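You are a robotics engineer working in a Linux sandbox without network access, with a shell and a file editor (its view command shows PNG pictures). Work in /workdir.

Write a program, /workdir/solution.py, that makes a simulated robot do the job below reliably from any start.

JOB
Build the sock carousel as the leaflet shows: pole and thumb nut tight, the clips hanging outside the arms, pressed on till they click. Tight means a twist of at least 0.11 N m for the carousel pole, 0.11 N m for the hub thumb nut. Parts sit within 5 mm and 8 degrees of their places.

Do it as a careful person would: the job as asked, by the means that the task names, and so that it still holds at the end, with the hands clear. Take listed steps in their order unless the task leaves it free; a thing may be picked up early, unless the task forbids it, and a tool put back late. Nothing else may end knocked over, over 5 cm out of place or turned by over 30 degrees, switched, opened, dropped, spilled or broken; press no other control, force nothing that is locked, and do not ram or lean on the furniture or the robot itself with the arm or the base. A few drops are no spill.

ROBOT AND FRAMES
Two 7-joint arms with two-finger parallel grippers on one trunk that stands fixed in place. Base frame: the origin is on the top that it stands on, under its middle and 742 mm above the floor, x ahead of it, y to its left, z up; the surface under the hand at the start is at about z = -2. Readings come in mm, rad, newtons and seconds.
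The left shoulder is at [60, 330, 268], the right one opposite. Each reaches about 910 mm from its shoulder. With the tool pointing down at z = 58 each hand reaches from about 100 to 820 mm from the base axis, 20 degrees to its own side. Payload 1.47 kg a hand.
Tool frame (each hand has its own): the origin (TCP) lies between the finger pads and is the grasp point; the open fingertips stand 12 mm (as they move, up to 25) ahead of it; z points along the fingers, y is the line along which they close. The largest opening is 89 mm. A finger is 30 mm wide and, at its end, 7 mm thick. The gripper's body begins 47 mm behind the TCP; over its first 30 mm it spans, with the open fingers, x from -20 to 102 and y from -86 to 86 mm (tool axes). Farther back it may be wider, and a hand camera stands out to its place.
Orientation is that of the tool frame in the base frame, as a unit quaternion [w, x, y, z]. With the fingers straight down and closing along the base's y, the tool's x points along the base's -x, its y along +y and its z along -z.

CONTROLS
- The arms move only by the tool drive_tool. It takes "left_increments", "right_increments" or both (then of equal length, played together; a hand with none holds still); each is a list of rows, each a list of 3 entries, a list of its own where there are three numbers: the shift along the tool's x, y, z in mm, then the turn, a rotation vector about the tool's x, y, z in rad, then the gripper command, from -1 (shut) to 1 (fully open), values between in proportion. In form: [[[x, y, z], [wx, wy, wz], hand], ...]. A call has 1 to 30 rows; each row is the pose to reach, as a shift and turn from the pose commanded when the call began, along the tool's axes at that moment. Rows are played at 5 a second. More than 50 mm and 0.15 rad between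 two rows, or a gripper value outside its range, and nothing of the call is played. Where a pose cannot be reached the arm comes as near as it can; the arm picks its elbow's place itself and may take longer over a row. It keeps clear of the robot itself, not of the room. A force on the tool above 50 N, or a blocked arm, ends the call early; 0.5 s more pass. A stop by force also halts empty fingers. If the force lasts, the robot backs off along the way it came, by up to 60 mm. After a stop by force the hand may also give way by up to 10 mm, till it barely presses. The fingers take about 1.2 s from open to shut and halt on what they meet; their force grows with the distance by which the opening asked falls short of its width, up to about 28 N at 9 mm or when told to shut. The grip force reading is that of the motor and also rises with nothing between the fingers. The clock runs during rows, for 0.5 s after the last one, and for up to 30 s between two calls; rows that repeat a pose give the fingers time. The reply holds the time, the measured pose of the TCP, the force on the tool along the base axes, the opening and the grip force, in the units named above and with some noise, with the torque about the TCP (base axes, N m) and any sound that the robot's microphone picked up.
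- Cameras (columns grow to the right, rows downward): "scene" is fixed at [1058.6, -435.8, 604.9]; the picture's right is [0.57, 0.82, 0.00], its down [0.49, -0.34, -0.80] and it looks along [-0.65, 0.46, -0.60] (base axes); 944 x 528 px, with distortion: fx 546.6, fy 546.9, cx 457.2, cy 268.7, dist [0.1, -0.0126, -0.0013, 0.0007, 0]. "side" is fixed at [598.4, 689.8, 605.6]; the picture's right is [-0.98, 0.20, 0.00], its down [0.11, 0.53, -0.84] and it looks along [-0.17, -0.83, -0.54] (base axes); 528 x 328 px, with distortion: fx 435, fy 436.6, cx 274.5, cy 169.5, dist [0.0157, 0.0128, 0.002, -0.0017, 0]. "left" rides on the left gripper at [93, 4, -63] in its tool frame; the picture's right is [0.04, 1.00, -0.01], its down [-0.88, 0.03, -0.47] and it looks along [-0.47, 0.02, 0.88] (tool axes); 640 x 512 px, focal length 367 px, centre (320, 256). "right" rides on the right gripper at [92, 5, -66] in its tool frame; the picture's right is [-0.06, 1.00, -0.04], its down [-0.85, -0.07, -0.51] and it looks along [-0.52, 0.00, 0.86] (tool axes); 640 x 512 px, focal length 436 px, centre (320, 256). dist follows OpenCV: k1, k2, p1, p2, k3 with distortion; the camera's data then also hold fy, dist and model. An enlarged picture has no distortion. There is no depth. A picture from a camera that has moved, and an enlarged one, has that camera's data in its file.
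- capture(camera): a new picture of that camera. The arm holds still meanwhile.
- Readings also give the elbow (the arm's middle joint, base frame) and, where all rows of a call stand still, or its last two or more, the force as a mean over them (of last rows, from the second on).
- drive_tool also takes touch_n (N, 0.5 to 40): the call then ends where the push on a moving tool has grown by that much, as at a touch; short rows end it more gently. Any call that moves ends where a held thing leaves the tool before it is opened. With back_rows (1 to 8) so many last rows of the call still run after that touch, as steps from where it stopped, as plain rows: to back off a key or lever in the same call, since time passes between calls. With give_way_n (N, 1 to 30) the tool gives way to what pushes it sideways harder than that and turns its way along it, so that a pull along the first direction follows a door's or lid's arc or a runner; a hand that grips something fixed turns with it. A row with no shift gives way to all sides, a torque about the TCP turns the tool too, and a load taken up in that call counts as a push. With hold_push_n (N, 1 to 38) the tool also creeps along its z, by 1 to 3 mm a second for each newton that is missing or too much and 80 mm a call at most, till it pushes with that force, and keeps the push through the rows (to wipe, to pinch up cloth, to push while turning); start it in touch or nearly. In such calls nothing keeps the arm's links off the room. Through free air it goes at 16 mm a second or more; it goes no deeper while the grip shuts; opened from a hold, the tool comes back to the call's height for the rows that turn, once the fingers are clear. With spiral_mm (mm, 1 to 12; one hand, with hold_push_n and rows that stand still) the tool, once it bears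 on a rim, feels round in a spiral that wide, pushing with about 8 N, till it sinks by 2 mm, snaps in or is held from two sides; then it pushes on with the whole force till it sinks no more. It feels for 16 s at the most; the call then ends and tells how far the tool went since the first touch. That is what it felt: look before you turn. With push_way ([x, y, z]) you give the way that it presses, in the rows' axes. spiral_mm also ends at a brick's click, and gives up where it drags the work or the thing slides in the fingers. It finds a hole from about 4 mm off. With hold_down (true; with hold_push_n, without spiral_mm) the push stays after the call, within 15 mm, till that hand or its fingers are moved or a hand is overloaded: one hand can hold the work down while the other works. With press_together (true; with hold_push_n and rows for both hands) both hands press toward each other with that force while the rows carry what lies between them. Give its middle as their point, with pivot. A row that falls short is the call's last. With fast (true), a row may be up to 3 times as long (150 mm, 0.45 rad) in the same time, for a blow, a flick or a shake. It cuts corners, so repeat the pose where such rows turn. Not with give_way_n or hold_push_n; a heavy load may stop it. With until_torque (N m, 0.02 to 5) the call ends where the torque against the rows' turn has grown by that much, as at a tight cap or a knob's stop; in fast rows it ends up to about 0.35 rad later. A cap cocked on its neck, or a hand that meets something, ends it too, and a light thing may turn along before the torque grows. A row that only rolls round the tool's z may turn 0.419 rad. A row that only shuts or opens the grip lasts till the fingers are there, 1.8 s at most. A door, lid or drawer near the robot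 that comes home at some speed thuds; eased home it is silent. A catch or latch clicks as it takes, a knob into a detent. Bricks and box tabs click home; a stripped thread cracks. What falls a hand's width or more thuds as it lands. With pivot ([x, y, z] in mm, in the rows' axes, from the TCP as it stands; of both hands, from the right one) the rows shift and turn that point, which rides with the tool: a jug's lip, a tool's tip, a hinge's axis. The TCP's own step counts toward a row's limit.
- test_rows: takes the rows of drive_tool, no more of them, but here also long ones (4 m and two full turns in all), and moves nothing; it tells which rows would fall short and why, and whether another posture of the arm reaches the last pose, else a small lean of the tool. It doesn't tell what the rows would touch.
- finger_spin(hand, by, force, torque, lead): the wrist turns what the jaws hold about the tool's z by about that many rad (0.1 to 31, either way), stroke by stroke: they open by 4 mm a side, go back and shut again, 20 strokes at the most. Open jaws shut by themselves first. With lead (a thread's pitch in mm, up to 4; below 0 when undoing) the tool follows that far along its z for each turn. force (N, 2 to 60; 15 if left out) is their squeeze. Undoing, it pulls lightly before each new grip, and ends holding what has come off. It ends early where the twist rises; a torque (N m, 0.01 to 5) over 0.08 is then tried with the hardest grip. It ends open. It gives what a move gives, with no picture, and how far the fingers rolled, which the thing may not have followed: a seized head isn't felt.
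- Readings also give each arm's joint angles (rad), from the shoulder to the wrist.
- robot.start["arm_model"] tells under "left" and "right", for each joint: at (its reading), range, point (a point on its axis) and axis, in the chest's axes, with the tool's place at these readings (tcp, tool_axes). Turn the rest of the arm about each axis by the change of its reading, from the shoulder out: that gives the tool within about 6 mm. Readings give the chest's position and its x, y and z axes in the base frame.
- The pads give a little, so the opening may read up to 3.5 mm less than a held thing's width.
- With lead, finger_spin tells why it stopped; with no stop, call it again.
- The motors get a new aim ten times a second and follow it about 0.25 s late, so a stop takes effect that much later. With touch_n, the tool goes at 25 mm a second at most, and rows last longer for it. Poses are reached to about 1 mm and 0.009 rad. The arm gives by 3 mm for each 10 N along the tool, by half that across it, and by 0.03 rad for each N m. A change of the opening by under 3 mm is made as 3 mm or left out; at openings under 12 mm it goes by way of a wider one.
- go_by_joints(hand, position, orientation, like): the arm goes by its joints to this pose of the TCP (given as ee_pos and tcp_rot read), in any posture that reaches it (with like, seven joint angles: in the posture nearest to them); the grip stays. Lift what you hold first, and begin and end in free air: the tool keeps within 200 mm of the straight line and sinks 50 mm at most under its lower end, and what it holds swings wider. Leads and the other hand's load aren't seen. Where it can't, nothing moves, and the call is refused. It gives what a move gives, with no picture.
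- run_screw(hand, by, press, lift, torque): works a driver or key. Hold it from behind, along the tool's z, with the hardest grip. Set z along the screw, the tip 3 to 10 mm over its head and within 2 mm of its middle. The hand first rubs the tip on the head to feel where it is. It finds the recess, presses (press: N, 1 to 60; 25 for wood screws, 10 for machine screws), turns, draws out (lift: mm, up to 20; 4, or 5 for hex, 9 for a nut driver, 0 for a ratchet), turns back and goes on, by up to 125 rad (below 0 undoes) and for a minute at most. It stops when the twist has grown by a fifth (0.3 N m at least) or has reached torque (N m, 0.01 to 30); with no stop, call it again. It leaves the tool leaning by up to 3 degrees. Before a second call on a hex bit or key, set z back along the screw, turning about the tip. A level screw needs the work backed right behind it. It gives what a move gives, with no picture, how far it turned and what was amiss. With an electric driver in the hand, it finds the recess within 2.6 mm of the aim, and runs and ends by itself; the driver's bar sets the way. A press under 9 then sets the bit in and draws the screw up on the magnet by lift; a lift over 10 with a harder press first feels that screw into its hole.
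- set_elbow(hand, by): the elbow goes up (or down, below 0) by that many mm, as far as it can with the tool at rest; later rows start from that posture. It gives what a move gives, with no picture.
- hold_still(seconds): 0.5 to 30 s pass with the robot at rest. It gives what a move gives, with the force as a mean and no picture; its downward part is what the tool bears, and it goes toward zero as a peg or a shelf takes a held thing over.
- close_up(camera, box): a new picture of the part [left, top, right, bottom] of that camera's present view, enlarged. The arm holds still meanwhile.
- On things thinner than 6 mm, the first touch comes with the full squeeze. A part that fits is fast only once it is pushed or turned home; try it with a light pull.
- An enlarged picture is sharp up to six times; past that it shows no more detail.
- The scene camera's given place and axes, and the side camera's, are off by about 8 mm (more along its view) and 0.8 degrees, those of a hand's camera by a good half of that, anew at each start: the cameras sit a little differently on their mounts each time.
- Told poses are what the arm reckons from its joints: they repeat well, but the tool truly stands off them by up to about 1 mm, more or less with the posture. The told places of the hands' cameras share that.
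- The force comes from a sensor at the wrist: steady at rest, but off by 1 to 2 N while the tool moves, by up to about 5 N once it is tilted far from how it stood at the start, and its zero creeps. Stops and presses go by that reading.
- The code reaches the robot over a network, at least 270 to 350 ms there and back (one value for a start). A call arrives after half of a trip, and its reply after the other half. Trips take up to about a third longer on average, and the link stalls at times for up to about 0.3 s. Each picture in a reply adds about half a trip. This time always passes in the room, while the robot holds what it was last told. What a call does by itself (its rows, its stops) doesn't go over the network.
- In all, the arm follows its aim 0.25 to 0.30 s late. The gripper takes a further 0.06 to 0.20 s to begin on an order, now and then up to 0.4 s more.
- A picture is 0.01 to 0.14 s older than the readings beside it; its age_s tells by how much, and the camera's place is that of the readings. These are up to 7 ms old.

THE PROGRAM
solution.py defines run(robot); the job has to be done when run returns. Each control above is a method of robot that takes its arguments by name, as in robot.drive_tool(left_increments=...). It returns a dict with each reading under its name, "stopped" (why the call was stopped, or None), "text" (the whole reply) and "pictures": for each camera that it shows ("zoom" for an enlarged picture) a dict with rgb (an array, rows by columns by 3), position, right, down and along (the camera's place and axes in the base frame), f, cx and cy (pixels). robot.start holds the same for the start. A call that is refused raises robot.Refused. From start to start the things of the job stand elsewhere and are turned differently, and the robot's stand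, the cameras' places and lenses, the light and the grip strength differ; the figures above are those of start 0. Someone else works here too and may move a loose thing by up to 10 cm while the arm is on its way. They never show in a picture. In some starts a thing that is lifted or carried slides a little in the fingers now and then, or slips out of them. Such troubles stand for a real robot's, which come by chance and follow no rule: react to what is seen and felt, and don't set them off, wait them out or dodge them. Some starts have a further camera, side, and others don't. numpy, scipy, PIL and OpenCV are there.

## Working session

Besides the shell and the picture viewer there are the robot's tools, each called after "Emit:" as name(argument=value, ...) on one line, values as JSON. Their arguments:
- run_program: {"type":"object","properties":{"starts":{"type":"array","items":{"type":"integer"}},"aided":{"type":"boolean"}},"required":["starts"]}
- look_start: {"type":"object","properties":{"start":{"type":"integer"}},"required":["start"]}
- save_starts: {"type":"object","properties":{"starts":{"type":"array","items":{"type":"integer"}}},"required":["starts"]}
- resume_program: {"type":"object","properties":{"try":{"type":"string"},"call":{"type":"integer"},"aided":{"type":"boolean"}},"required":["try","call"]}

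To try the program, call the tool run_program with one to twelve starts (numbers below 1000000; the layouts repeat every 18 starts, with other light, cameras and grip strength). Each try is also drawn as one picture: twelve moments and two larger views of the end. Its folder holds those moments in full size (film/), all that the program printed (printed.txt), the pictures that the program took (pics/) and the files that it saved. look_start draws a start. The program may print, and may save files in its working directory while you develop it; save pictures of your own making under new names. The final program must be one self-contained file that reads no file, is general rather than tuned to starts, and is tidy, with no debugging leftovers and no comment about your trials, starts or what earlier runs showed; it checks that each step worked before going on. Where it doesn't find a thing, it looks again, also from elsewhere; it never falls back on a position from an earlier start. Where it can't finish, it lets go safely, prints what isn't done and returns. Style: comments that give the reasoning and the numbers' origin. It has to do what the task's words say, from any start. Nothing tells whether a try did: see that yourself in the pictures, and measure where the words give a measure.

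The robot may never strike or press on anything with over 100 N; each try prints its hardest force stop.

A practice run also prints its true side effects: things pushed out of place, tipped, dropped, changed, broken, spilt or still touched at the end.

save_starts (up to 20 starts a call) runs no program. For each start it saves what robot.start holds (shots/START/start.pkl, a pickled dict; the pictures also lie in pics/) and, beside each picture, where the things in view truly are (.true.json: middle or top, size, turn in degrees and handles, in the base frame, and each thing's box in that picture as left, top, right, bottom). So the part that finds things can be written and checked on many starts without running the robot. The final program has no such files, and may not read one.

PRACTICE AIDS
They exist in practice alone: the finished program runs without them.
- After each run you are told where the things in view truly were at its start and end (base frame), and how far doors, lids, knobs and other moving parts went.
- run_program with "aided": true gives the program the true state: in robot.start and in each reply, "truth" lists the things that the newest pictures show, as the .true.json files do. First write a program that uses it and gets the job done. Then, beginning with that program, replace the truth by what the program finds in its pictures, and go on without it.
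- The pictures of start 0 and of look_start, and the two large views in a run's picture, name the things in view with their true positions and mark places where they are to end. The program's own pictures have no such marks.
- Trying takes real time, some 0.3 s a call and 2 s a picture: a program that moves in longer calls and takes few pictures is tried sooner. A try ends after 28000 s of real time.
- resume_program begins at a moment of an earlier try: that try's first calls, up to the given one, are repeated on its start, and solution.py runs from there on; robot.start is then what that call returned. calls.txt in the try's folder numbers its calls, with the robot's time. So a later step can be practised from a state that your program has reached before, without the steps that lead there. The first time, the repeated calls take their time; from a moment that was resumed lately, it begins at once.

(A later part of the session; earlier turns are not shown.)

```bash
cd /workdir && cat src/h_hand.py src/i_grasp.py
```

```text
# --------------------------------------------------------------------------
# Moving a hand.
# --------------------------------------------------------------------------

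class Trouble(Exception):
    """A step did not work out; the caller may look again and retry."""


class Hand:
    """One arm with its gripper and camera. load is the part that it holds, at hold in the tool frame."""

    def __init__(self, robot, name, scene):
        self.robot, self.name, self.scene, self.other = robot, name, scene, None
        start = robot.start
        self.chain = Chain(start["arm_model"][name], pose(np.array(start["chest axes"]).T, start["chest position"]))
        self.read(start)
        self.take_aim()
        first = View(start["pictures"][name])
        self.mount, self.fix, self.white = inv(self.T) @ first.told, np.eye(4), 1.0
        self.f, self.centre, self.size = first.f, first.centre, first.size
        self.grip, self.load, self.hold, self.calibrated = 1.0, None, None, False
        self.tare()
        self.random, self.known_balls, self.barred, self.berth = np.random.default_rng(0), {}, [], WIDE_BERTH

    # ---- readings

    def read(self, reply):
        if self.name + "_ee_pos" in reply:
            w, x, y, z = reply[self.name + "_tcp_rot"]
            self.T = pose(Rotation.from_quat([x, y, z, w]).as_matrix(), reply[self.name + "_ee_pos"])
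            self.q, self.gap = np.array(reply[self.name + "_joint angles"]), reply[self.name + "_finger_gap"]
            self.force = np.array(reply[self.name + "_contact_force"])
            self.torque = np.array(reply[self.name + "_torque"])

    def call(self, control, **arguments):
        reply = getattr(self.robot, control)(**arguments)
        self.read(reply)
        self.other.read(reply)
        self.heard += str(reply.get("heard", ""))
        for hand in (self, self.other):
            # The thinnest part reads 6 mm or more between the pads.
            if hand.load is not None and hand.gap < 2:
                part = hand.release("loose")
                self.scene.strike_off(part)
                raise Trouble(f"the {part.kind.name} slipped out of the fingers")
        return reply

    def tare(self):
        """Forces and sounds count from now on."""
        self.zero, self.heard = self.force, ""

    def release(self, state):
        part, self.load = self.load, None
        part.T, part.state = self.T @ self.hold, state
        return part

    # ---- shape

    def solids(self, T=None, gap=None):
        gripper = finger_solids(self.gap if gap is None else gap) + palm_solids(self.mount @ self.fix)
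        return placed(gripper, self.T if T is None else T)

    def load_solids(self):
        return [] if self.load is None else placed(self.load.kind.solids, self.T @ self.hold)

    def balls(self, gap, fine=False):
        """The gripper as balls in the tool frame: few and large for travelling, or fine for grasping."""
        key = round(gap), fine
        if key not in self.known_balls:
            solids = self.solids(np.eye(4), key[0])
            if fine:
                tips = [box(31, (s * key[0] / 2, s * (key[0] / 2 + 7)), tip_reach(key[0]) - np.array([2, 0]))
                        for s in (-1, 1)]
                balls = [s.balls(12) for s in solids] + [s.balls(1, 5) for s in tips]
            else:
                balls = [Solid(s.T, np.maximum(s.half, 8) + 1).balls(22, 1.7) for s in solids]
            self.known_balls[key] = np.vstack(balls)
        return self.known_balls[key]

    def travel_balls(self):
        balls = self.balls(self.gap)
        return balls if self.load is None else np.vstack([balls, carried(self.load.kind.balls, [self.hold])[0]])

    def whole_body(self, q=None):
        q = self.q if q is None else q
        return np.concatenate([self.chain.balls(q) + self.berth, carried(self.travel_balls(), self.chain.tcp(q))], 1)

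    def clearance(self, Q, solids, tool=None, other=None, at_work=False):
        """The least room that each posture leaves to the solids, the fence, the other arm and the arm itself.
        A gripper that is at_work may be close to the solids."""
        Q = np.atleast_2d(Q)
        arm = self.chain.balls(Q)
        tool = carried(self.travel_balls() if tool is None else tool, self.chain.tcp(Q))
        joints = LINK_BALLS[:, 0]
        moving, outer = arm[:, joints >= 2], np.concatenate([arm[:, joints >= 6], tool], 1)
        other = self.other.whole_body() if other is None else other
        return np.min([room(moving, solids + self.scene.fence, 40),
                       room(tool, ([] if at_work else solids) + self.scene.fence, 40),
                       room_between(outer, arm[:, joints <= 3] + BERTH),
                       room_between(tool, arm[:, (joints == 4) | (joints == 5)]) + 10,
                       room_between(moving, other), room_between(tool, other)], 0)

    # ---- travelling by the joints

    def plan(self, goal, margin=18.0):
        """Postures that lead to the goal in straight joint moves, clear of everything; or None."""
        solids, tool, other = self.scene.obstacles(), self.travel_balls(), self.other.whole_body()
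        ends = np.array([self.q, goal])
        at_ends, end_places = self.clearance(ends, solids, tool, other), self.chain.tcp(ends)[:, :3, 3]

        def headway(a, b):
            """The share of the move from a to b that is free."""
            # The weights are about how far (mm) a radian of each joint moves the hand.
            count = int(np.abs(b - a) @ (650, 650, 450, 500, 280, 280, 110) / 30) + 3
            Q = np.linspace(a, b, count)
            for first in range(0, count, 12):
                some = Q[first:first + 12]
                # Near a cramped start or goal the room may be as small as it is there.
                away = norm(self.chain.tcp(some)[:, None, :3, 3] - end_places)
                short = self.clearance(some, solids, tool, other) < np.minimum(margin, (at_ends - 2 + 0.06 * away).min(1))
                if short.any():
                    return (first + short.argmax() - 1) / count
            return 1.0

        def straightened(path):
            kept = [0]
            while kept[-1] < len(path) - 1:
                later = range(len(path) - 1, kept[-1] + 1, -1)
                kept.append(next((k for k in later if headway(path[kept[-1]], path[k]) == 1), kept[-1] + 1))
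            return [path[k] for k in kept[1:]]

        if headway(*ends) == 1:
            return [goal]
        # Grow a tree from each end until they see each other: first by backing out and rising, then at random.
        trees = [[[q]] for q in ends]
        for attempt in range(400):
            side = attempt % 2
            branch = trees[side][-1 if attempt < 8 else -self.random.integers(min(len(trees[side]), 6) + 1)]
            q, good = branch[-1], True
            if attempt < 8 or attempt % 6 < 4:
                scatter = self.random.normal(0, attempt >= 8, 6)
                T = shift(*50 * scatter[:3] + 70 * EZ) @ self.chain.tcp(q)[0] @ pose(rot(0.15 * scatter[3:]), -30 * EZ)
                (q,), (good,) = self.chain.solve(T, [q])
            else:
                towards = self.rest_posture() if attempt % 4 < 2 else trees[1 - side][-1][-1]
                q = q + (towards - q) * self.random.uniform(0, 1, 7) + self.random.normal(0, 0.2, 7)
                q = np.clip(q, self.chain.lo + 0.15, self.chain.hi - 0.15)
            share = headway(branch[-1], q) if good and q[3] > 0.62 else 0
            if share < 0.3:
                continue
            q = q if share == 1 else branch[-1] + 0.8 * share * (q - branch[-1])
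            trees[side].append(branch + [q])
            for opposite in trees[1 - side][-1:] + sorted(trees[1 - side][:-1], key=lambda b: norm(b[-1] - q))[:1]:
                if headway(q, opposite[-1]) == 1:
                    path = branch + [q] + opposite[::-1]
                    return straightened(path[::-1] if side else path)
        return None

    def send(self, q):
        T = self.chain.tcp(q)[0]
        x, y, z, w = Rotation.from_matrix(T[:3, :3]).as_quat().tolist()
        reply = self.call("go_by_joints", hand=self.name, position=T[:3, 3].tolist(), orientation=[w, x, y, z], like=q.tolist())
        self.take_aim()
        return reply

    def joint_move(self, q, splits=3):
        """One straight joint move; in halves where the robot would refuse it whole."""
        start, places = self.q, self.chain.tcp(np.linspace(self.q, q, 9))[:, :3, 3]
        # The robot allows 200 mm off the straight line and 50 mm under the lower end.
        wide = norm(places - np.linspace(places[0], places[-1], 9)).max() > 160
        if not splits or not (wide or places[[0, -1], 2].min() - places[:, 2].min() > 35):
            try:
                if not self.send(q)["stopped"]:
                    return np.abs(self.q - q).max() < 0.8
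                self.scene.bumps += self.solids() + self.load_solids()
                self.send(start)
                raise Trouble("the arm was stopped on its way")
            except self.robot.Refused:
                if not splits:
                    return False
        return self.joint_move((self.q + q) / 2, splits - 1) and self.joint_move(q, splits - 1)

    def go(self, q):
        """Travels to the posture; tells whether it got there."""
        for margin in (18.0, 32.0):
            path = self.plan(q, margin)
            if path is None:
                return False
            if all(self.joint_move(step) for step in path):
                return True
        return False

    def effort(self, q):
        return self.chain.strain(q) + np.abs(q - self.q) @ (0.15, 0.15, 0.15, 0.15, 0.15, 0.15, 0.06)

    def reachable(self, poses):
        """(index, posture) for each way to stand at one of the tool poses, well over all that may lie about."""
        ways = [(k, q) for k, some in enumerate(self.chain.postures(poses)) for q in some if poses[k][0, 3] > 80]
        if ways:
            solids = self.scene.obstacles() + [box(4000, 4000, (-200, self.scene.table + 50))]
            ways = [way for way, free in zip(ways, self.clearance([q for _, q in ways], solids)) if free > 24]
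        return ways

    def rest_posture(self):
        """Folded up high and swung to its own side, out of the other arm's way and of the cameras'."""
        return np.array([-0.45, -0.45, 0.0, 1.85, 0.0, 1.7, np.clip(self.q[6], -2.6, 2.6)])

    def rest(self):
        return np.abs(self.q - self.rest_posture())[:6].max() < 0.3 or self.go(self.rest_posture())

    # ---- straight moves and the grip

    def drive(self, rows, **options):
        return self.call("drive_tool", **{self.name + "_increments": rows}, **options)

    def still(self, count=1):
        return self.drive([[[0, 0, 0], [0, 0, 0], self.grip]] * count)

    def take_aim(self):
        self.aim, self.aims_seen = self.T, 1

    def slide(self, T, step=30.0, bearing=False, **options):
        """Commands the tool straight to T, step mm a row. With bearing it presses on something,
        so that it is bound to stand off the commanded pose."""
        distance, angle = apart(self.aim, T)
        count = int(np.clip(np.ceil(max(distance / step, angle / 0.13)), 1, 30))
        D = inv(self.aim) @ T
        reply = self.drive([[(D[:3, 3] * k / count).tolist(), (rotvec(D[:3, :3]) * k / count).tolist(), self.grip]
                            for k in range(1, count + 1)], **options)
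        if reply["stopped"] or (not bearing and apart(T, self.T)[0] > 2.5):
            self.take_aim()
        elif bearing:
            self.aim = T
        else:
            # Each move ends a few tenths off at random, so the commanded pose is averaged and not chased.
            self.aims_seen = min(self.aims_seen + 1, 5)
            self.aim = between(T, self.T, 1 / self.aims_seen)
        return reply

    def jaws(self, gap):
        self.grip = float(np.clip(2 * gap / FULL_GAP - 1, -1, 1))
        return self.still()

    # ---- the camera

    def view(self, picture):
        # The last two solids are the camera itself.
        return View(picture, self.fix, self.white, self.solids()[:-2] + self.other.solids())

    def snap(self, point=None, radius=None):
        """A picture; with a point and a radius, enlarged to show just that ball."""
        if point is not None:
            p = apply(inv(self.T @ self.mount @ self.fix), point)
            scale = self.f / max(p[2], 30.0)
            area = zoom_box(p[:2] * scale + self.centre, radius * scale * norm(p) / max(p[2], 30.0), self.size)
            if area:
                return self.view(self.robot.close_up(camera=self.name, box=area)["pictures"]["zoom"])
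        return self.view(self.robot.capture(camera=self.name)["pictures"][self.name])

    def viewing_poses(self, point, way, distance, rolls=8):
        """Tool poses that put the camera that far from the point along way. The point comes
        a little above the picture's middle, since the fingers fill its lower part."""
        camera = frame(point + way * distance, -way, EY)
        return [camera @ turn(EZ, roll) @ turn(EX, -0.1) @ inv(self.mount @ self.fix)
                for roll in np.arange(rolls) * 2 * np.pi / rolls]

    def look_round(self, point, distance, count, elevation=65, radius=None, without=(), roll=False):
        """Up to count pictures of the point from well spread directions; with roll, the camera
        is also held another way up for each. Nothing but the parts without may be in the way."""
        ways = [heading(a * DEG, e * DEG) for e in (elevation, elevation - 18) for a in range(0, 360, 30)] + [EZ]
        solids = [s for s in self.scene.solids(without) + self.other.solids() if s.distance(point) > 20]
        ways = [way for way in ways if not hidden(point[None] + 40 * way, point + distance * way, solids, 5)[0]]
        poses = [T for way in ways for T in self.viewing_poses(point, way, distance)]
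        options, views = self.reachable(poses) if poses else [], []

        def worth(option):
            camera = poses[option[0]] @ self.mount
            way = unit(camera[:3, 3] - point)
            spread = min([norm((way - unit(view.eye - point))[:2]) for view in views] + [0.65])
            rolled = min([norm(camera[:3, 0] - view.T[:3, 0]) for view in views] + [1.2])
            return 6 * spread + 3 * roll * rolled - 4 * abs(np.arcsin(way[2]) - elevation * DEG) - self.effort(option[1])

        for _ in range(count + 3):
            if options and len(views) < count:
                _, q = options.pop(int(np.argmax([worth(option) for option in options])))
                if self.go(q):
                    views.append(self.snap(None if radius is None else point, radius))
                    views[-1].blockers += self.load_solids()
        return views


class Watcher:
    """A fixed camera. It sees the work from another side than the hand's own camera, which can't judge distances."""

    def __init__(self, robot, name):
        self.robot, self.name, self.whole = robot, name, View(robot.start["pictures"][name])
        self.white = grey_point([self.whole])

    def snap(self, point, radius, hand):
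        """A picture enlarged to show that ball; unlike the whole one it has no distortion."""
        whole, blockers = self.whole, []
        for each in (hand, hand.other):
            blockers += each.solids() + [rod(2 * ball[3], (-20, 20)).placed(frame(ball[:3], whole.eye - ball[:3], EZ))
                                         for ball in each.chain.balls(each.q)[0]]
        area = zoom_box(whole.project(point), min(radius * whole.px_per_mm(point), 0.44 * whole.size.min()), whole.size)
        view = View(self.robot.close_up(camera=self.name, box=area)["pictures"]["zoom"], None, self.white, blockers)
        view.T = whole.T
        return view


def zoom_box(pixel, radius, size):
    """The part of a picture round a pixel for close_up, or None where there is little to gain."""
    half = size / size.min() * max(radius, size.min() / 12)
    if half[0] > 0.45 * size[0]:
        return None
    pixel = np.clip(pixel, half, size - half)
    return [int(round(v)) for v in (*(pixel - half), *(pixel + half))]


# --------------------------------------------------------------------------
# Choosing grasps.
# --------------------------------------------------------------------------

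PLAY = 9.0      # the jaws stand this much wider than a part when they come and go
WIDE = 50.0     # or this much, where they can't come square to it
BACK = 40.0     # they come and go straight along the fingers for this far
LIFT = 60.0     # a part is first raised by this much, which clears the rails and the spindle
HOVER = 25.0    # and it arrives this far over what it goes on

Station = namedtuple("Station", "cost hand grasp opening tool q target")


def raised(hand, tools, lift):
    """The tool poses raised by lift; at the end of the arm's reach, also drawn in so as to need no more of it."""
    wrists, tools = hand.chain.to_wrist(tools), np.array(tools)
    excess = np.maximum(norm(wrists + lift * EZ) - np.maximum(norm(wrists), 700), 0)
    tools[..., :3, 3] += lift * EZ - excess[..., None] * unit(wrists)
    return tools


def stations(hand, grasps, poses, solids, lift, play=PLAY):
    """The ways for the hand to hold a part at one of the poses with one of the grasps, the best first.
    The open fingers must come and go freely, and the hand must be able to rise by lift."""
    if not len(grasps) or not len(poses):
        return []
    tools = (np.array(poses)[None] @ np.array([g.T for g in grasps])[:, None]).reshape(-1, 4, 4)
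    widths = np.repeat([g.width for g in grasps], len(poses))
    # The wrist reaches 725 mm from the shoulder at the most.
    index = np.flatnonzero(norm(hand.chain.to_wrist(tools)) < 725)
    for barred in hand.barred:
        index = index[np.abs((tools[index] - barred) / (0.3, 0.3, 0.3, 15)).max((1, 2)) > 1]
    free = np.full(len(tools), 6.0)
    # The first test takes only every ninth ball, to weed out most of the grasps cheaply.
    for wider, back, up, stride in ((play, 0, 0, 9), (play, 0, 0, 1), (0, 0, 0, 1), (play, BACK / 3, 0, 1),
                                    (play, BACK, 0, 1), (0, 0, lift / 5, 1), (0, 0, lift / 2, 1), (0, 0, lift, 1)):
        for width in np.unique(widths[index]):
            some = index[widths[index] == width]
            balls = carried(hand.balls(width + wider, True)[::stride], shift(z=up) @ tools[some] @ shift(z=-back))
            free[some] = np.minimum(free[some], room(balls, solids, 6))
        index = index[free[index] > 1.0]
    ways = [(k, q) for k, some in zip(index, hand.chain.postures(tools[index]) if len(index) else ()) for q in some]
    if not ways:
        return []
    index, Q = (np.array(column) for column in zip(*ways))
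    gripper, parked = hand.balls(widths.max() + play), hand.other.whole_body(hand.other.rest_posture())
    good = hand.clearance(Q, solids, gripper, parked, at_work=True) > 12
    for away in (tools[index] @ shift(z=-BACK), raised(hand, tools[index], lift)):
        beside, reached = hand.chain.solve(away, Q)
        good &= reached & (np.abs(beside - Q).max(1) < 0.7)
        good &= hand.clearance(beside, solids, gripper, parked, at_work=True) > 12
    found = []
    for k, q in zip(index[good], Q[good]):
        grasp = grasps[k // len(poses)]
        found.append(Station(grasp.cost + 1.2 / free[k] + hand.chain.strain(q), hand, grasp, grasp.width + play,
                             tools[k], q, k % len(poses)))
    return sorted(found, key=lambda station: station.cost)


def best_of_each(found):
    """Of the stations, only the best one for each grasp."""
    return sorted({id(s.grasp): s for s in found[::-1]}.values(), key=lambda station: station.cost)


def batches(kind):
    size = 12 if kind.round else 60
    return [kind.grasps[first:first + size] for first in range(0, len(kind.grasps), size)]


def beside_grasp(giver, kind, held, grasps):
    """Those of the grasps with which the other hand can come to a part while the giver holds it and then leaves."""
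    grasps = [Grasp(T @ g.T, g.width, g.cost) for g in grasps for T in kind.twins(np.eye(4))[::2]]
    for comes, leaves in ((0, 0), (BACK / 2, 0), (BACK, 0), (0, BACK / 2), (0, BACK)):
        solids = [s for wider in (0, PLAY) for s in giver.solids(held.T @ shift(z=-leaves), held.width + wider)]
        kept = []
        for width in {g.width for g in grasps}:
            some = [g for g in grasps if g.width == width]
            balls = np.vstack([giver.other.balls(width + wider, True) for wider in (0, PLAY)])
            # Each of the two arms may stand a millimetre off its told place.
            free = room(carried(balls, [g.T @ shift(z=-comes) for g in some]), solids, 8)
            kept += [Grasp(g.T, g.width, g.cost + 1 / gap) for g, gap in zip(some, free) if gap > 2.5]
        grasps = kept
    return sorted(grasps, key=lambda g: g.cost)


def meeting(giver, held, grasp):
    """The two stations at which the other hand can take over with the grasp, over the middle of the table; or None."""
    taker, solids = giver.other, giver.scene.solids()
    # Each gripper is to point from its own side toward the other.
    axes = frame(np.zeros(3), held.T[:3, 2] - grasp.T[:3, 2] + 0.002 * (grasp.T - held.T)[:3, 3], held.T[:3, 0])
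    poses = [frame((x, 0, z), taker.chain.shoulder - giver.chain.shoulder, EX) @ turn(EZ, angle * DEG) @ inv(axes)
             for x in (300, 400, 500) for z in (160, 260, 420) for angle in range(0, 360, 30)
             if min(s.distance(np.array([x, 0, z])) for s in solids) > 110]
    gives, takes = stations(giver, [held], poses, solids, 0), stations(taker, [grasp], poses, solids, 0)
    pairs = [(give, take) for give in gives for take in takes if give.target == take.target]
    for give, take in sorted(pairs, key=lambda pair: pair[0].cost + pair[1].cost + pair[0].tool[2, 3] / 400):
        if all(a.hand.clearance(a.q, solids, a.hand.balls(a.opening), b.hand.chain.balls(b.q) + b.hand.berth)[0] > 16
               for a, b in ((give, take), (take, give))):
            return give, take
    return None


def passing(giver, kind, held, finals, builder):
    """The meeting that comes next on the way to the builder's holding the part by one of the finals; or None.
    If the builder has it now, the other hand must take it so that it can give it back."""
    if giver is not builder:
        grasps = beside_grasp(giver, kind, held, finals)[:4]
    else:
        grasps = beside_grasp(giver, kind, held, kind.grasps[::1 + len(kind.grasps) // 300])
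        grasps = [(g.cost + back[0].cost, k, g) for k, g in enumerate(grasps[::1 + len(grasps) // 40])
                  for back in [beside_grasp(giver.other, kind, g, finals)] if back]
        grasps = [g for _, _, g in sorted(grasps)[:6]]
    for grasp in grasps:
        pair = meeting(giver, held, grasp)
        if pair and (giver is not builder or passing(giver.other, kind, grasp, finals, builder)):
            return pair
    return None
```

```bash
cd /workdir && cat src/l_handle.py src/g_scene.py src/b_solids.py
```

```text
# --------------------------------------------------------------------------
# Taking, passing and setting down parts.
# --------------------------------------------------------------------------

def approach(station, T):
    """Travels to the pose T close to a station, in that station's posture."""
    (q,), _ = station.hand.chain.solve(T, [station.q])
    if not station.hand.go(q):
        raise Trouble("there is no free way for the arm")


def grasp_now(hand):
    return Grasp(inv(hand.hold), hand.gap + 1, 0)


def by_corners(station):
    return station.opening > station.grasp.width + 2 * PLAY


def seize(station, part):
    """Shuts the fingers on the part, after a last look that it is still there."""
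    hand, shape, tool = station.hand, part.kind.shape, station.tool
    note('seize', part.kind.name, hand.name, 'cost', station.cost, 'grasp', station.grasp.T[:3, 3], station.grasp.T[:3, 2], station.grasp.T[:3, 0], 'w', station.grasp.width, 'tool z', tool[:3, 2])
    # If anything goes wrong here, the next try is made another way.
    hand.barred.append(tool)
    hand.jaws(station.opening)
    approach(station, tool @ shift(z=-BACK))
    if hand.calibrated:
        view, others = hand.snap(part.middle, shape.size / 2 + 8), hand.scene.solids([part])
        T = fit([view], shape, part.T, 1.5, 0.5, (1, 1, 1, 0.01, 0.01, 0.01), others)
        met, total = edge_counts([view], shape, T, 0.5, others)
        note('  still there', met / total, int(total), (T - part.T)[:3, 3])
        if total > 30 and met / total < 0.7 * part.kind.proof:
            raise Trouble(f"the {part.kind.name} has been moved")
    # The force reading is off by up to 2 N while the tool moves, so 5 N is a real touch.
    if not hand.slide(tool @ shift(z=-15), 10, touch_n=5)["stopped"]:
        hand.slide(tool, 3, touch_n=5)
    short = (inv(hand.T) @ tool)[:3, 3]
    if norm(short) < 2.5:
        hand.jaws(0)
    note('  shut', short, 'gap', hand.gap, hand.force)
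    # The pads give by up to 3.5 mm. Over its corners a part is up to half as wide again.
    widest = station.grasp.width * (1.5 if by_corners(station) else 1) + 1.5
    if not station.grasp.width - 4.5 < hand.gap < widest:
        withdraw(hand, station.opening)
        raise Trouble(f"the fingers did not get the {part.kind.name}")
    hand.load, hand.hold, part.state = part, shift(short[0], 0, short[2]) @ inv(station.grasp.T), "held"
    hand.barred.pop()


def withdraw(hand, opening):
    hand.jaws(opening)
    hand.slide(hand.aim @ shift(z=-BACK), 12)


def let_go(hand, state):
    hand.release(state)
    withdraw(hand, hand.gap + PLAY + 1)


def seat_stations(hand, part, grasps):
    """The stations for setting the part on a free seat, the best first. It helps
    if a fixed camera sees the seat from another side than the hand's own camera."""
    scene, goals = hand.scene, [shift(z=1) @ T for T in free_seats(hand.scene, part.kind)[1]]

    def rated(station):
        seat = goals[station.target][:3, 3]
        own = unit((station.tool @ hand.mount)[:3, 3] - seat)
        alike = min([own @ unit(watcher.whole.eye - seat) for watcher in scene.watchers] or [0])
        return station._replace(cost=station.cost + 0.3 * max(alike, 0) + 2 * max(alike - 0.8, 0))

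    found = stations(hand, grasps, goals, scene.solids([part]), JOINTS[part.kind.name].entry + HOVER)
    return sorted(map(rated, found), key=lambda station: station.cost)


def final_grasps(hand, part):
    """A choice of the grasps with which the hand can set the part on a free seat."""
    found = []
    for batch in batches(part.kind):
        if len(found) < len(batch):
            found += best_of_each(seat_stations(hand, part, batch))
    return [Grasp(s.grasp.T, s.grasp.width, s.cost) for s in found]


def straight_on(hand, part, play=PLAY):
    """The best station at which the hand can take the part so as to set it on a free seat; or None."""
    solids, found = hand.scene.solids([part]), []
    for batch in batches(part.kind):
        # Even the easiest two stations add about 0.5 to twice the grasp's own cost.
        if found and (2 * batch[0].cost + 0.5 > min(found)[0] or len(found) > 60):
            break
        picks = {id(s.grasp): s for s in stations(hand, batch, part.kind.twins(part.T), solids, LIFT, play)[::-1]}
        for put in best_of_each(seat_stations(hand, part, [s.grasp for s in picks.values()])):
            found.append((picks[id(put.grasp)].cost + put.cost, len(found), picks[id(put.grasp)]))
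    return min(found)[2] if found else None


def first_grasp(hand, part):
    """Where to take a loose part. If the builder can't take it straight to its seat, because of how or where
    it lies, it goes by way of the other hand; failing that, it is taken anyhow and laid somewhere better."""
    station = straight_on(hand, part) or straight_on(hand, part, PLAY / 2)
    if station:
        return station
    kind, solids, finals = part.kind, hand.scene.solids([part]), final_grasps(hand, part)
    # In a tight spot the jaws may come a little askew or aside; they square the part up as they shut.
    place = about(part.T, kind.shape.middle)
    askew = [place(np.array([0, y, z, roll, 0, 0]))
             for y, z in ((0, 0), (3, 0), (-3, 0), (0, 3), (0, -3)) for roll in (0, -0.2, 0.2, -0.4, 0.4)]
    # At the end of its reach the hand can't turn to suit a part. Wide open, it can still fetch it in by its corners.
    yawed = [shift(*part.middle) @ turn(EZ, angle) @ shift(*-part.middle) @ part.T
             for angle in (-0.6, -0.3, 0.3, 0.6) if not kind.round]
    for poses, play in ((kind.twins(part.T), PLAY), (kind.twins(part.T), PLAY / 2), (askew, PLAY), (yawed, WIDE)):
        anyhow = []
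        for picker in (hand.other, hand):
            picks = best_of_each([s for batch in batches(kind) for s in stations(picker, batch, poses, solids, LIFT, play)])
            for station in picks[::1 + len(picks) // 8]:
                if passing(picker, kind, station.grasp, finals, hand):
                    return station
            anyhow += picks[:1]
        if anyhow:
            return min(anyhow, key=lambda station: station.cost)
    # Next time, be less choosy.
    for each in (hand, hand.other):
        each.barred, each.berth = [], BERTH
    raise Trouble(f"there is no way to take the {kind.name}")


def next_part(hand, name):
    """The loose part to take next: none that lies under another or has just made trouble, and
    the awkward ones while most seats are free, as long as they can go straight on."""
    def unready(part):
        others = [s for other in hand.scene.parts if other is not part and other.state == "loose" for s in other.solids()]
        return part.tries // 2 + any(overlap(part.kind.shape, shift(z=z) @ part.T, others) > 2 for z in (6, 12, 20, 30))

    loose = hand.scene.having(name, "loose")
    ready = sorted((part for part in loose if unready(part) == min(map(unready, loose))),
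                   key=lambda part: (round(part.T[2, 2]), -norm(part.middle - hand.chain.shoulder)))
    return next((part for part in ready if len(ready) > 1 and straight_on(hand, part)), ready[0])


def leave_edge(hand):
    """The table ends right beside the board. A lifted part is brought in from there, if need be at a slant
    away from the carousel, before it goes any higher: so it is carried over the table and not over the floor."""
    board = hand.scene.board
    x, y = (inv(board) @ hand.T)[:2, 3]
    for inward, away in itertools.product((100 - y, 60 - y, 20 - y), (0, 60 * np.sign(x))):
        T = shift(*board[:3, :3] @ (away, inward, 20)) @ hand.aim
        (q,), (reached,) = hand.chain.solve(T, [hand.q])
        if inward > 50 and reached and np.abs(q - hand.q).max() < 0.7:
            # At first the part is still close to its neighbours.
            if (hand.clearance(np.linspace(hand.q, q, 9)[1:], hand.scene.obstacles()) > np.linspace(4, 18, 8)).all():
                hand.slide(T)
                return


def pick_up(hand, part):
    """Lifts a loose part, with either hand."""
    part.tries += 1
    inspect(hand, part)
    station = first_grasp(hand, part)
    hand = station.hand
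    hand.other.rest()
    seize(station, part)
    part.taken_from = part.T
    if (hand.slide(raised(hand, hand.aim, LIFT), 10)["stopped"]
            and hand.slide(hand.aim @ shift(z=-BACK), 10, touch_n=8)["stopped"]):
        hand.barred.append(station.tool)
        hand.slide(station.tool, 5, touch_n=5)
        let_go(hand, "loose")
        raise Trouble(f"the {part.kind.name} is caught on something")
    leave_edge(hand)
    note('  carried in', (inv(hand.scene.board) @ hand.T)[:3, 3])
    if by_corners(station):
        set_down(hand, elsewhere=True)


def hand_over(giver, builder):
    """Passes the part to the other hand, or where that can't be done, lays it within the reach of both."""
    part = giver.load
    pair = passing(giver, part.kind, grasp_now(giver), final_grasps(builder, part), builder)
    if not pair:
        set_down(giver, elsewhere=True)
        return
    give, take = pair
    giver.other.rest()
    approach(give, give.tool)
    if giver is builder:
        check_hold(giver, [look_at_load(giver)])
    part.T = giver.T @ giver.hold
    if giver is not builder:
        inspect(builder, part)
        giver.hold = inv(giver.T) @ part.T
    # If the part sits in the fingers otherwise than was thought, the meeting is planned anew in the next step.
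    note('  meeting', *apart(part.T @ take.grasp.T, take.tool))
    if close_to(part.T @ take.grasp.T, take.tool, 3.5, 0.12):
        seize(take._replace(tool=part.T @ take.grasp.T), part)
        let_go(giver, "held")
        giver.rest()


def clear_spots(hand):
    """Poses for laying the held part on the board or between it and the leaflet: as it lay before, or with
    the fingers pointing down. The best have room all round, also from the carousel, and both hands reach them."""
    scene, part, poses, costs = hand.scene, hand.load, [], []
    for x, y in itertools.product(range(-320, 321, 40), (-5, 30, 65, 95, 215)):
        spot = apply(scene.board, (x, y, 0 if y < 150 else scene.table - scene.board[2, 3]))
        cost = (max(max(norm((spot - each.chain.shoulder)[:2]) for each in (hand, hand.other)) - 620, 0) / 4
                + max(200 - norm(spot - scene.having("base")[0].middle), 0) / 4
                - min([s.distance(spot + 10 * EZ) for s in scene.solids() if s.high[2] > spot[2] + 2] + [70]))
        for (extra, R), angle in itertools.product(((0, part.taken_from), (30, turn(EX, np.pi) @ hand.hold)), range(0, 360, 90)):
            T = shift(*spot) @ turn(EZ, angle * DEG) @ pose(R[:3, :3]) @ shift(*-part.kind.shape.middle)
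            poses.append(shift(z=spot[2] - apply(T, part.kind.shape.core)[:, 2].min()) @ T)
            costs.append(cost + extra)
    return [poses[k] for k in np.argsort(costs)]


def set_down(hand, elsewhere=False):
    """Puts the part back where it came from, or else on a clear spot. A clip would topple off its rail."""
    part, clear = hand.load, clear_spots(hand)
    back = [] if elsewhere or part.kind.name == "clip" else [part.taken_from]
    for some in (back, clear[:12], clear[12:60], clear[60:300]):
        for station in stations(hand, [grasp_now(hand)], [shift(z=4) @ T for T in some], hand.scene.solids(), BACK)[:1]:
            note('set down', part.kind.name, hand.name, station.tool[:3, 3])
            hand.other.rest()
            approach(station, raised(hand, station.tool, BACK))
            hand.slide(shift(z=-8) @ station.tool, 3, touch_n=4)
            let_go(hand, "loose")
            return
    raise Trouble(f"there is no place for the {part.kind.name}")


# --------------------------------------------------------------------------
# What stands where.
# --------------------------------------------------------------------------

def board_solids():
    """The work board and what is built on it, with x toward the clips and z = 0 on its top:
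    the board, the arms' two rails (one with room for pegs), the clips' rail, and the pole's two rests."""
    rest = [box(8, 40, (0, 8)), box(8, (9.5, 15.5), (0, 18.5)), box(8, (-15.5, -9.5), (0, 18.5))]
    rails = [box(x, (-95, 135), (0, 18)) for x in ((-312, -305), (-297, -290), (-223.5, -213.5))]
    return [box(720, (-110, 150), (-10, 0)), *rails, box((107, 344), (-49, -33), (0, 46)),
            *placed(rest, shift(149, 110)), *placed(rest, shift(257, 110))]


def leaflet_solid():
    """The leaflet's plate, from the middle of its lower edge, leaning toward +y."""
    return box(423, (0, 303), (-1.5, 0)).placed(turn(EX, 60 * DEG))


class Scene:
    """All that is known of the table. Until it has been seen, all under the leaflet's height is shunned."""

    def __init__(self):
        self.scale, self.kinds, self.parts = 0.97, make_kinds(0.97), []
        self.table, self.board, self.leaflet = 10.0, None, None
        self.lost, self.sought, self.bumps = [], None, []
        self.furniture, self.watchers = [box((170, 2000), 4000, (0, 280))], []
        # The fence shuts off the room behind the robot, which no picture shows, and its post, which leans back.
        self.fence = [box((-2000, -90), 4000, (-200, 300)), box((-2000, -300), 4000, 4000), box((-2000, 0), 160, 4000)]

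    def solids(self, without=()):
        """The table, the robot's post, the furniture, and the parts that no hand holds."""
        return [box(4000, 4000, (self.table - 200, self.table)), rod(120, (-50, 1200)), *self.furniture,
                *(s for part in self.parts if part.state != "held" and part not in without for s in part.solids())]

    def obstacles(self):
        """What a travelling arm keeps clear of: the solids, the places where
        it has met something, and the seats on which a lost part may have stayed."""
        return self.solids() + self.bumps + [s for part in self.lost if part.parent and self.lacks(part.kind.name)
                                             for s in placed(part.kind.solids, part.parent.T @ part.seat)]

    def built(self):
        return [part for part in self.parts if part.state not in ("loose", "held")]

    def having(self, name, *states):
        return [part for part in self.parts if part.kind.name == name and (not states or part.state in states)]

    def lacks(self, name):
        return self.kinds[name].count - len(self.having(name))

    def strike_off(self, part):
        self.parts.remove(part)
        self.lost.append(part)
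        self.sought = None


# --------------------------------------------------------------------------
# Solids: boxes and cylinders stand for every part, fixture and gripper, both
# for keeping clear of them and for matching their edges in the pictures.
# --------------------------------------------------------------------------

class Solid:
    """A box, or a cylinder round its z axis, with rounded edges. A hole has no bulk: only its rims are seen."""

    def __init__(self, T, half, round_=False, fillet=0.0, hole=False):
        self.T, self.half = T, np.asarray(half, float)
        self.round, self.fillet, self.hole = round_, fillet, hole
        reach = np.abs(T[:3, :3]) @ self.half
        self.low, self.high = T[:3, 3] - reach, T[:3, 3] + reach

    def placed(self, T):
        return Solid(T @ self.T, self.half, self.round, self.fillet, self.hole)

    def scaled(self, s):
        return Solid(pose(self.T[:3, :3], self.T[:3, 3] * s), self.half * s, self.round, self.fillet * s, self.hole)

    def distance(self, points):
        """Signed distance of points from the surface."""
        p = np.abs((points - self.T[:3, 3]) @ self.T[:3, :3])
        if self.round:
            d = np.stack([np.hypot(p[..., 0], p[..., 1]), p[..., 2]], -1) - self.half[1:]
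        else:
            d = p - self.half
        return norm(np.maximum(d, 0)) + np.minimum(d.max(-1), 0)

    def hides(self, points, eye, grow=0.0):
        """Which of the lines of sight from the points to the eye pass through the solid."""
        R, half = self.T[:3, :3], np.maximum(self.half + grow, 0.01)
        start, way = (points - self.T[:3, 3]) @ R, (eye - points) @ R
        way = np.where(np.abs(way) < 1e-9, 1e-9, way)
        a, b = (-half - start) / way, (half - start) / way
        enter, leave = np.minimum(a, b).max(1), np.maximum(a, b).min(1)
        if self.round:
            qa = (way[:, :2] ** 2).sum(1)
            qb = (way[:, :2] * start[:, :2]).sum(1)
            root = np.sqrt(np.maximum(qb ** 2 - qa * ((start[:, :2] ** 2).sum(1) - half[0] ** 2), 0))
            enter, leave = np.maximum(enter, (-qb - root) / qa), np.minimum(leave, (-qb + root) / qa)
        return np.maximum(enter, 0) < np.minimum(leave, 1)

    def balls(self, largest, spacing=1.5):
        """Balls (x, y, z, radius) that line the surface from inside."""
        r = min(largest, self.half.min())
        core = self.half - r
        ticks = [np.linspace(-c, c, int(np.ceil(2 * c / (spacing * r) - 1e-6)) + 1) for c in core]
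        p = np.stack(np.meshgrid(*ticks, indexing="ij"), -1).reshape(-1, 3)
        p = p[(np.abs(p) > core - 1e-6).any(1)]
        if self.round:
            p[:, :2] *= (np.abs(p[:, :2]).max(1) / np.maximum(norm(p[:, :2]), 1e-9))[:, None]
        return np.column_stack([apply(self.T, p), np.full(len(p), r)])


def box(x, y, z, fillet=0.0, hole=False):
    """A box from three spans, each (from, to) or a width centred on zero."""
    spans = np.array([sorted(s) if np.ndim(s) else (-s / 2, s / 2) for s in (x, y, z)], float)
    return Solid(shift(*spans.mean(1)), np.diff(spans)[:, 0] / 2, False, fillet, hole)


def rod(diameter, z, fillet=0.0, hole=False):
    return Solid(shift(z=np.mean(z)), (diameter / 2, diameter / 2, abs(z[1] - z[0]) / 2), True, fillet, hole)


def placed(solids, T):
    return [s.placed(T) for s in solids if not s.hole]


def carried(balls, poses):
    """The balls (n, 4) at each of the poses (m, 4, 4), as (m, n, 4)."""
    poses = np.asarray(poses)
    out = np.empty((len(poses), len(balls), 4))
    out[..., :3] = balls[:, :3] @ poses[:, :3, :3].transpose(0, 2, 1) + poses[:, None, :3, 3]
    out[..., 3] = balls[:, 3]
    return out


def room(balls, solids, enough=20.0):
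    """For each set of balls in (m, n, 4): its least distance from the solids, capped at enough."""
    least = np.full(len(balls), float(enough))
    if balls.size == 0:
        return least
    centre, radius = balls[..., :3], balls[..., 3]
    low = (centre - radius[..., None]).min(1) - enough
    high = (centre + radius[..., None]).max(1) + enough
    for s in solids:
        near = np.flatnonzero(((low < s.high) & (high > s.low)).all(1))
        if len(near):
            least[near] = np.minimum(least[near], (s.distance(centre[near]) - radius[near]).min(1))
    return least


def room_between(a, b):
    """Least distance between the balls a (m, n, 4) and b (m or 1, k, 4), for each of the m."""
    pa, pb = a[..., :3], b[..., :3]
    square = (pa ** 2).sum(-1)[:, :, None] + (pb ** 2).sum(-1)[:, None] - 2 * pa @ pb.transpose(0, 2, 1)
    return (np.sqrt(np.maximum(square, 0)) - a[:, :, None, 3] - b[:, None, :, 3]).min((1, 2))
```

```bash
cd /workdir && grep -n "set arm" runs/037_start135/log.txt | cut -c1-200; n=$(grep -n "set arm H 1[01]" runs/037_start135/log.txt | head -1 | cut -d: -f1); sed -n "$((n-22)),$((n+14))p" runs/037_start135/log.txt | cut -c1-230
```

```text
140:  set arm H 6.93 [-2.0 -0.9 14.2] 
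190:  set arm H 11.4 [-1.4 -0.1 17.6] 
248:  set arm H 0.50 [-0.5 -0.5 8.7] 
301:  set arm H -2.05 [0.9 -0.4 4.6] 
353:  set arm H 4.68 [-0.2 0.1 13.0] 
402:  set arm H 6.69 [-1.8 -0.2 11.7] 
  carried in [-225.4 100.7 110.6]
  hold arm 1 0 0.74 15 [0.1 0.3 0.1] 0.06 slid 0.76 14 [0.0 0.3 0.1] 0.11
  held 0.74 [0.1 0.3 0.1] 0.06 #23 c298 E[0.5 0.2 0.4] 3/2 yaw-98
put arm 0.45 tool z [-0.0 -0.0 -1.0] q [0.1 0.2 -0.0 1.8 0.0 1.2 -2.4]
  turn 0.00 46.7
  refit [-0.0 -0.0 0.0] [-0.0 -0.0 0.4] (0.82 0.84)
  hold arm 2 1 0.38 63 [0.3 -0.7 0.1] 0.50 SLID 0.65 41 [-1.1 -0.6 2.5] 2.37
  held 0.68 [-1.1 -0.7 2.5] 2.37 #24 c303 E[ 1.2 -1.2 -1. ] 2/4 yaw-98
  turn 0.00 31.8
  refit [-0.0 -0.0 -0.0] [-0.0 -0.0 -0.3] (0.81 0.82)
  hold arm 2 1 0.58 44 [-0.1 -0.2 -0.1] 0.26 slid 0.65 35 [1.0 -0.2 -1.7] 0.86
  held 0.64 [-0.1 -0.2 -0.3] 0.35 #25 c306 E[ 0.8 -0.8 -0.9] 0/2 yaw-98
    . 16.9 [0.0 0.0 0.0] [0.0 0.0]
    . 13.4 [0.3 0.1 0.4] [0.0 0.0]
    . 10.9 [0.1 -0.2 1.6] [0.0 0.2]
    . 10.9 [-0.6 -0.6 5.2] [0.2 0.2]
    . 10.9 [-0.6 -0.8 9.3] [0.1 0.2]
  try (0 0) H 11.4 of 15.1 [-0.6 -0.8 9.3] at [-0.5 -0.1]
    . 4.37 [-0.6 -0.8 9.3] [0.0 0.0]
    . 4.37 [-1.8 -1.1 13.5] [0.3 0.1]
    . 4.27 [-2.0 -0.4 15.0] [0.6 0.1]
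    . 4.37 [-1.4 -0.1 17.6] [0.5 0.2]
  set arm H 11.4 [-1.4 -0.1 17.6] 
    . 23.5 [0.0 0.0 0.0] [0.0 0.0]
    . 20.7 [0.1 0.1 1.5] [0.1 0.5]
    . 20.4 [0.6 -0.6 4.3] [0.9 -0.2]
    . 20.0 [0.8 -0.6 8.2] [1.4 -0.9]
    . 19.3 [2.0 -2.1 10.5] [2.9 -1.5]
    . 17.1 [3.6 -3.0 11.0] [4.7 -3.2]
    . 16.2 [3.9 -3.3 13.9] [6.0 -3.9]
    . 11.0 [3.4 -2.9 11.4] [6.6 -5.0]
    . 9.52 [5.0 -2.8 11.6] [7.5 -5.8]
    . 4.92 [3.7 -2.3 10.0] [7.8 -6.2]
    . 4.72 [-0.4 -1.9 14.9] [8.3 -6.2]
    . 4.62 [-3.0 -2.3 19.6] [8.5 -6.1]
    . 4.62 [-2.4 -1.8 23.4] [8.5 -6.2]
    . 4.52 [-3.5 -1.1 27.6] [8.5 -6.3]
```

```bash
cd /workdir && cat dev/t_g.py dev/t_p.py dev/sub.py; grep -n "furniture" src/*.py | cut -c1-220
```

```text
from look import *
np.set_printoptions(precision=1,suppress=True,linewidth=200)
for spec in sys.argv[1:]:
    d,n=spec.split(':')
    V,part,T,sc,hand,L=look(d,n,True); part.T=T
    st=first_grasp(hand,part); hand=st.hand
    print(spec,hand.name,st.cost,st.grasp.T[:3,3],st.tool[:3,2],'tool x',st.tool[:3,0],'at',st.tool[:3,3],'q',st.q)
    built=[(p,s) for p in sc.built() for s in p.solids()]
    def report(tag,T,gap):
        (q,),_=hand.chain.solve(T,[st.q])
        res=[]
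        for k,g in enumerate(hand.solids(T,gap)):
            b=g.balls(4)
            res+=[((s.distance(b[:,:3])-b[:,3]).min(),'grip%d'%k,p.kind.name,apply(inv(T),b[(s.distance(b[:,:3])-b[:,3]).argmin(),:3])) for p,s in built]
        for k,b in enumerate(hand.chain.balls(q)[0]):
            res+=[(s.distance(b[:3])-b[3],'link%d'%k,p.kind.name,apply(inv(T),s.T[:3,3])) for p,s in built]
        res.sort(key=lambda r:r[0]); seen=[]
        for r in res:
            if r[1] not in [x[1] for x in seen]: seen.append(r)
        print('  ',tag,' | '.join('%.1f %s %s %s'%r for r in seen[:3]))
    for back in (40,30,15,0): report('back%d'%back,st.tool@shift(z=-back),st.opening)
    for up in (30,60): report('up%d'%up,shift(z=up)@st.tool,st.grasp.width)
from look import *
import time
np.set_printoptions(precision=1,suppress=True,linewidth=200)
def exact(hand,q,built):
    T=hand.chain.tcp(q)[0]; res=[]
    G=[('grip%d'%k,g) for k,g in enumerate(hand.solids(T))]+([('load',s) for s in placed(hand.load.kind.solids,T@hand.hold)] if hand.load else [])
    for k,g in G:
        b=g.balls(4); res+=[((s.distance(b[:,:3])-b[:,3]).min(),k,p.kind.name) for p,s in built if s.distance(g.T[:3,3])<130]
    for k,b in enumerate(hand.chain.balls(q)[0]): res+=[(s.distance(b[:3])-b[3],'link%d'%k,p.kind.name) for p,s in built]
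    return min(res)
if __name__=='__main__':
  for spec in sys.argv[1:]:
    d,n=spec.split(':')
    V,part,T,sc,hand,L=look(d,n,True); built=[(p,s) for p in sc.built() for s in p.solids() if p.kind.name!='base']
    if hand.load:
        st=seat_stations(hand,part,[grasp_now(hand)])[0]; G=shift(z=JOINTS[part.kind.name].entry+HOVER)@st.tool
    else:
        part.T=T; st=first_grasp(hand,part); G=st.tool@shift(z=-BACK); hand=st.hand; hand.gap=st.opening
        print('  at station',[ '%.0f %s %s'%exact(hand,hand.chain.solve(shift(z=z)@st.tool,[st.q])[0][0],built) for z in (0,30,60)])
    (q,),_=hand.chain.solve(G,[st.q]); print(spec,'from %.0f %s %s'%exact(hand,hand.q,built),'to %.0f %s %s'%exact(hand,q,built), hand.clearance([hand.q,q],sc.solids()))
    for seed in range(3):
        hand.random=np.random.default_rng(seed); a=hand.q; out=[]; t=time.time(); path=hand.plan(q); t=time.time()-t
        for b in path or []:
            out.append('%.0f %s %s'%min(exact(hand,x,built) for x in np.linspace(a,b,25)[1:])); a=b
        print('   ',out,'%.1fs'%t)
        if len(out)==1: break
def sub(f,a,b,n=1):
    import glob
    f,=glob.glob(f'/workdir/src/{f}*') if '/' not in f else [f]
    s=open(f).read(); assert s.count(a)>=1,(f,a); open(f,'w').write(s.replace(a,b) if n==0 else s.replace(a,b,n))
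def redo(f,a,z,b):
    """replace from marker a up to (not including) marker z"""
    import glob
    f,=glob.glob(f'/workdir/src/{f}*') if '/' not in f else [f]
    s=open(f).read(); i=s.index(a); j=s.index(z,i+1) if z else len(s); open(f,'w').write(s[:i]+b+s[j:])
src/g_scene.py:26:        self.furniture, self.watchers = [box((170, 2000), 4000, (0, 280))], []
src/g_scene.py:31:        """The table, the robot's post, the furniture, and the parts that no hand holds."""
src/g_scene.py:32:        return [box(4000, 4000, (self.table - 200, self.table)), rod(120, (-50, 1200)), *self.furniture,
src/j_survey.py:35:    scene.furniture = [box((-430, 430), (-150, 220), (0, 75)).placed(scene.board)]
src/j_survey.py:217:    scene.furniture = placed(board.solids, scene.board) + placed([leaflet_solid(), box(423, (0, 150), (0, 3))], scene.leaflet)
src/j_survey.py:218:    scene.furniture += [box(130, 130, (-30, 0)).placed(shift(*arm.chain.shoulder[:2])) for arm in (hand, hand.other)]
src/m_join.py:209:        # Stroke by stroke the elbow may wander toward the furniture; then the hand leaves and comes anew.
```

```bash
cd /workdir && grep -n "def vacant" -A14 src/*.py | cut -c1-200; sed -n 196,222p src/j_survey.py; grep -n "BERTH\|LINK_BALLS" src/c_kin.py | cut -c1-220; (timeout 500 ./py dev/t_p.py 125:38 136:63 138:83 > dev/o1.txt 2>&1 & timeout 500 ./py dev/t_p.py 88:50 95:39 123:92 > dev/o2.txt 2>&1; wait); cat dev/o1.txt dev/o2.txt | cut -c1-220
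```

```text
src/j_survey.py:224:def vacant(scene, kind, T, without=()):
src/j_survey.py-225-    """Whether a part at T would be another one than those that are known."""
src/j_survey.py-226-    return all(norm(part.middle - apply(T, kind.shape.middle)) > 9 for part in scene.parts if part not in without)
src/j_survey.py-227-
src/j_survey.py-228-
src/j_survey.py-229-def find_parts(scene, views, around, radius, level, doubt=0.0):
src/j_survey.py-230-    """Adds the missing parts that the views show within the radius, lying on or a little over the level.
src/j_survey.py-231-    The kinds come in such an order that a place is taken before a likeness could claim it.
src/j_survey.py-232-    doubt raises the bar, for views that may well not show the part at all."""
src/j_survey.py-233-    def admit(kind, found, bar):
src/j_survey.py-234-        for sure, T in found:
src/j_survey.py-235-            if (scene.lacks(kind.name) and sure > bar and vacant(scene, kind, T)
src/j_survey.py-236-                    and overlap(kind.shape, T, scene.solids()) < 3 and not adopt(scene, kind, T)):
src/j_survey.py-237-                scene.parts.append(Part(kind, T))
src/j_survey.py-238-                note('found', kind.name, sure, scene.parts[-1].middle, T[2, 2])
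        view.T = nudged(view.T, x[:6])
    hand.fix = inv(views[0].told) @ views[0].T
    note('refine', x[:3], *x[3:6] / DEG, x[6:])
    return [shift(*move) @ T for move, (_, T) in zip(x[6:].reshape(-1, 3), things)]


def measure_fixtures(hand, views):
    """Fits the base, the board and the leaflet. The base gives the board's height best."""
    scene, (hub,) = hand.scene, hand.scene.having("hub")
    base, board = find_base(scene, views), Shape([s.scaled(scene.scale) for s in board_solids()], 4)
    guesses = [pose(scene.board[:3, :3], (*T[:2, 3], base[2, 3])) @ turn(EZ, angle * DEG)
               for T in (base, scene.board) for angle in range(-6, 7, 2)]
    _, T = best_fit(views, board, guesses, 12, 0.7, sigma=(20, 20, FIXED, FIXED, FIXED, 0.1))
    T, base, hub.T = refine_camera(hand, views, [(board, T), (scene.kinds["base"].shape, base), (hub.kind.shape, hub.T)])
    scene.board = shift(z=(base - T)[2, 3]) @ T
    note('board', support(views, board, T, 0.7), support(views, scene.kinds["base"].shape, base), (base - T)[2, 3])
    if support(views, board, T, 0.7) < 0.35:
        raise Trouble("the board is not as it should be")
    scene.leaflet = fit(views, Shape([leaflet_solid()], 10), scene.leaflet, 20, 1.5, (20, 20, 10, 0.03, FIXED, 0.1))
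    scene.table = scene.board[2, 3] - 10.5
    # The leaflet has a flat foot behind it, and each of the robot's arms stands on a plate.
    scene.furniture = placed(board.solids, scene.board) + placed([leaflet_solid(), box(423, (0, 150), (0, 3))], scene.leaflet)
    scene.furniture += [box(130, 130, (-30, 0)).placed(shift(*arm.chain.shoulder[:2])) for arm in (hand, hand.other)]
    # A higher bench with things on it stands beyond the end of the board where the arms lie.
    scene.fence.append(box((-2000, -650), (-600, 250), (-200, 330)).placed(scene.board))
    scene.parts.append(Part(scene.kinds["base"], base, "fitted"))

9:LINK_BALLS = np.array([
21:BERTH = np.array([0, 0, 0, 21.0])
22:WIDE_BERTH = BERTH + np.outer(LINK_BALLS[:, 0] <= 3, (0, 0, 0, 36))
83:        G = self.links(np.atleast_2d(Q))[:, LINK_BALLS[:, 0].astype(int)]
85:        out[..., :3] = (G[..., :3, :3] @ (LINK_BALLS[:, 1:4] + self.shoulder)[..., None])[..., 0] + G[..., :3, 3]
86:        out[..., 3] = LINK_BALLS[:, 4]
125:38 from 56 grip11 arm to 10 load pole [40.   9.8]
    ['54 grip11 arm', '10 load pole'] 0.0s
    ['54 grip11 arm', '10 load pole'] 0.0s
    ['54 grip11 arm', '10 load pole'] 0.0s
  at station ['16 link16 arm', '16 grip13 arm', '14 grip13 arm']
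136:63 from 217 link6 arm to 15 link16 arm [26.7 15.1]
    ['22 grip13 arm', '14 grip13 arm'] 0.2s
    ['22 grip13 arm', '14 grip13 arm'] 0.2s
    ['22 grip13 arm', '14 grip13 arm'] 0.2s
138:83 from 3 grip13 arm to 27 load pole [ 4.7 25.4]
    ['2 grip13 arm', '34 grip13 arm', '27 load pole'] 0.4s
    ['3 grip13 arm', '22 load pole'] 1.0s
    ['2 grip13 arm', '24 load pole'] 0.4s
88:50 from 92 grip13 hub to 10 load pole [40.   9.4]
    ['61 grip13 arm', '10 load pole'] 0.0s
    ['61 grip13 arm', '10 load pole'] 0.0s
    ['61 grip13 arm', '10 load pole'] 0.0s
95:39 from -1 load arm to 10 load pole [-1.5  9.3]
    ['0 load pole'] 0.0s
  at station ['7 grip12 clip', '2 grip12 clip', '2 grip12 clip']
123:92 from 36 grip13 arm to 12 grip12 clip [36.8 14.6]
    ['27 grip4 arm', '26 grip10 clip', '12 grip12 clip'] 0.5s
    ['21 grip4 arm', '21 grip11 clip', '12 grip12 clip'] 0.5s
    ['29 grip4 arm', '12 grip12 clip'] 0.2s
```

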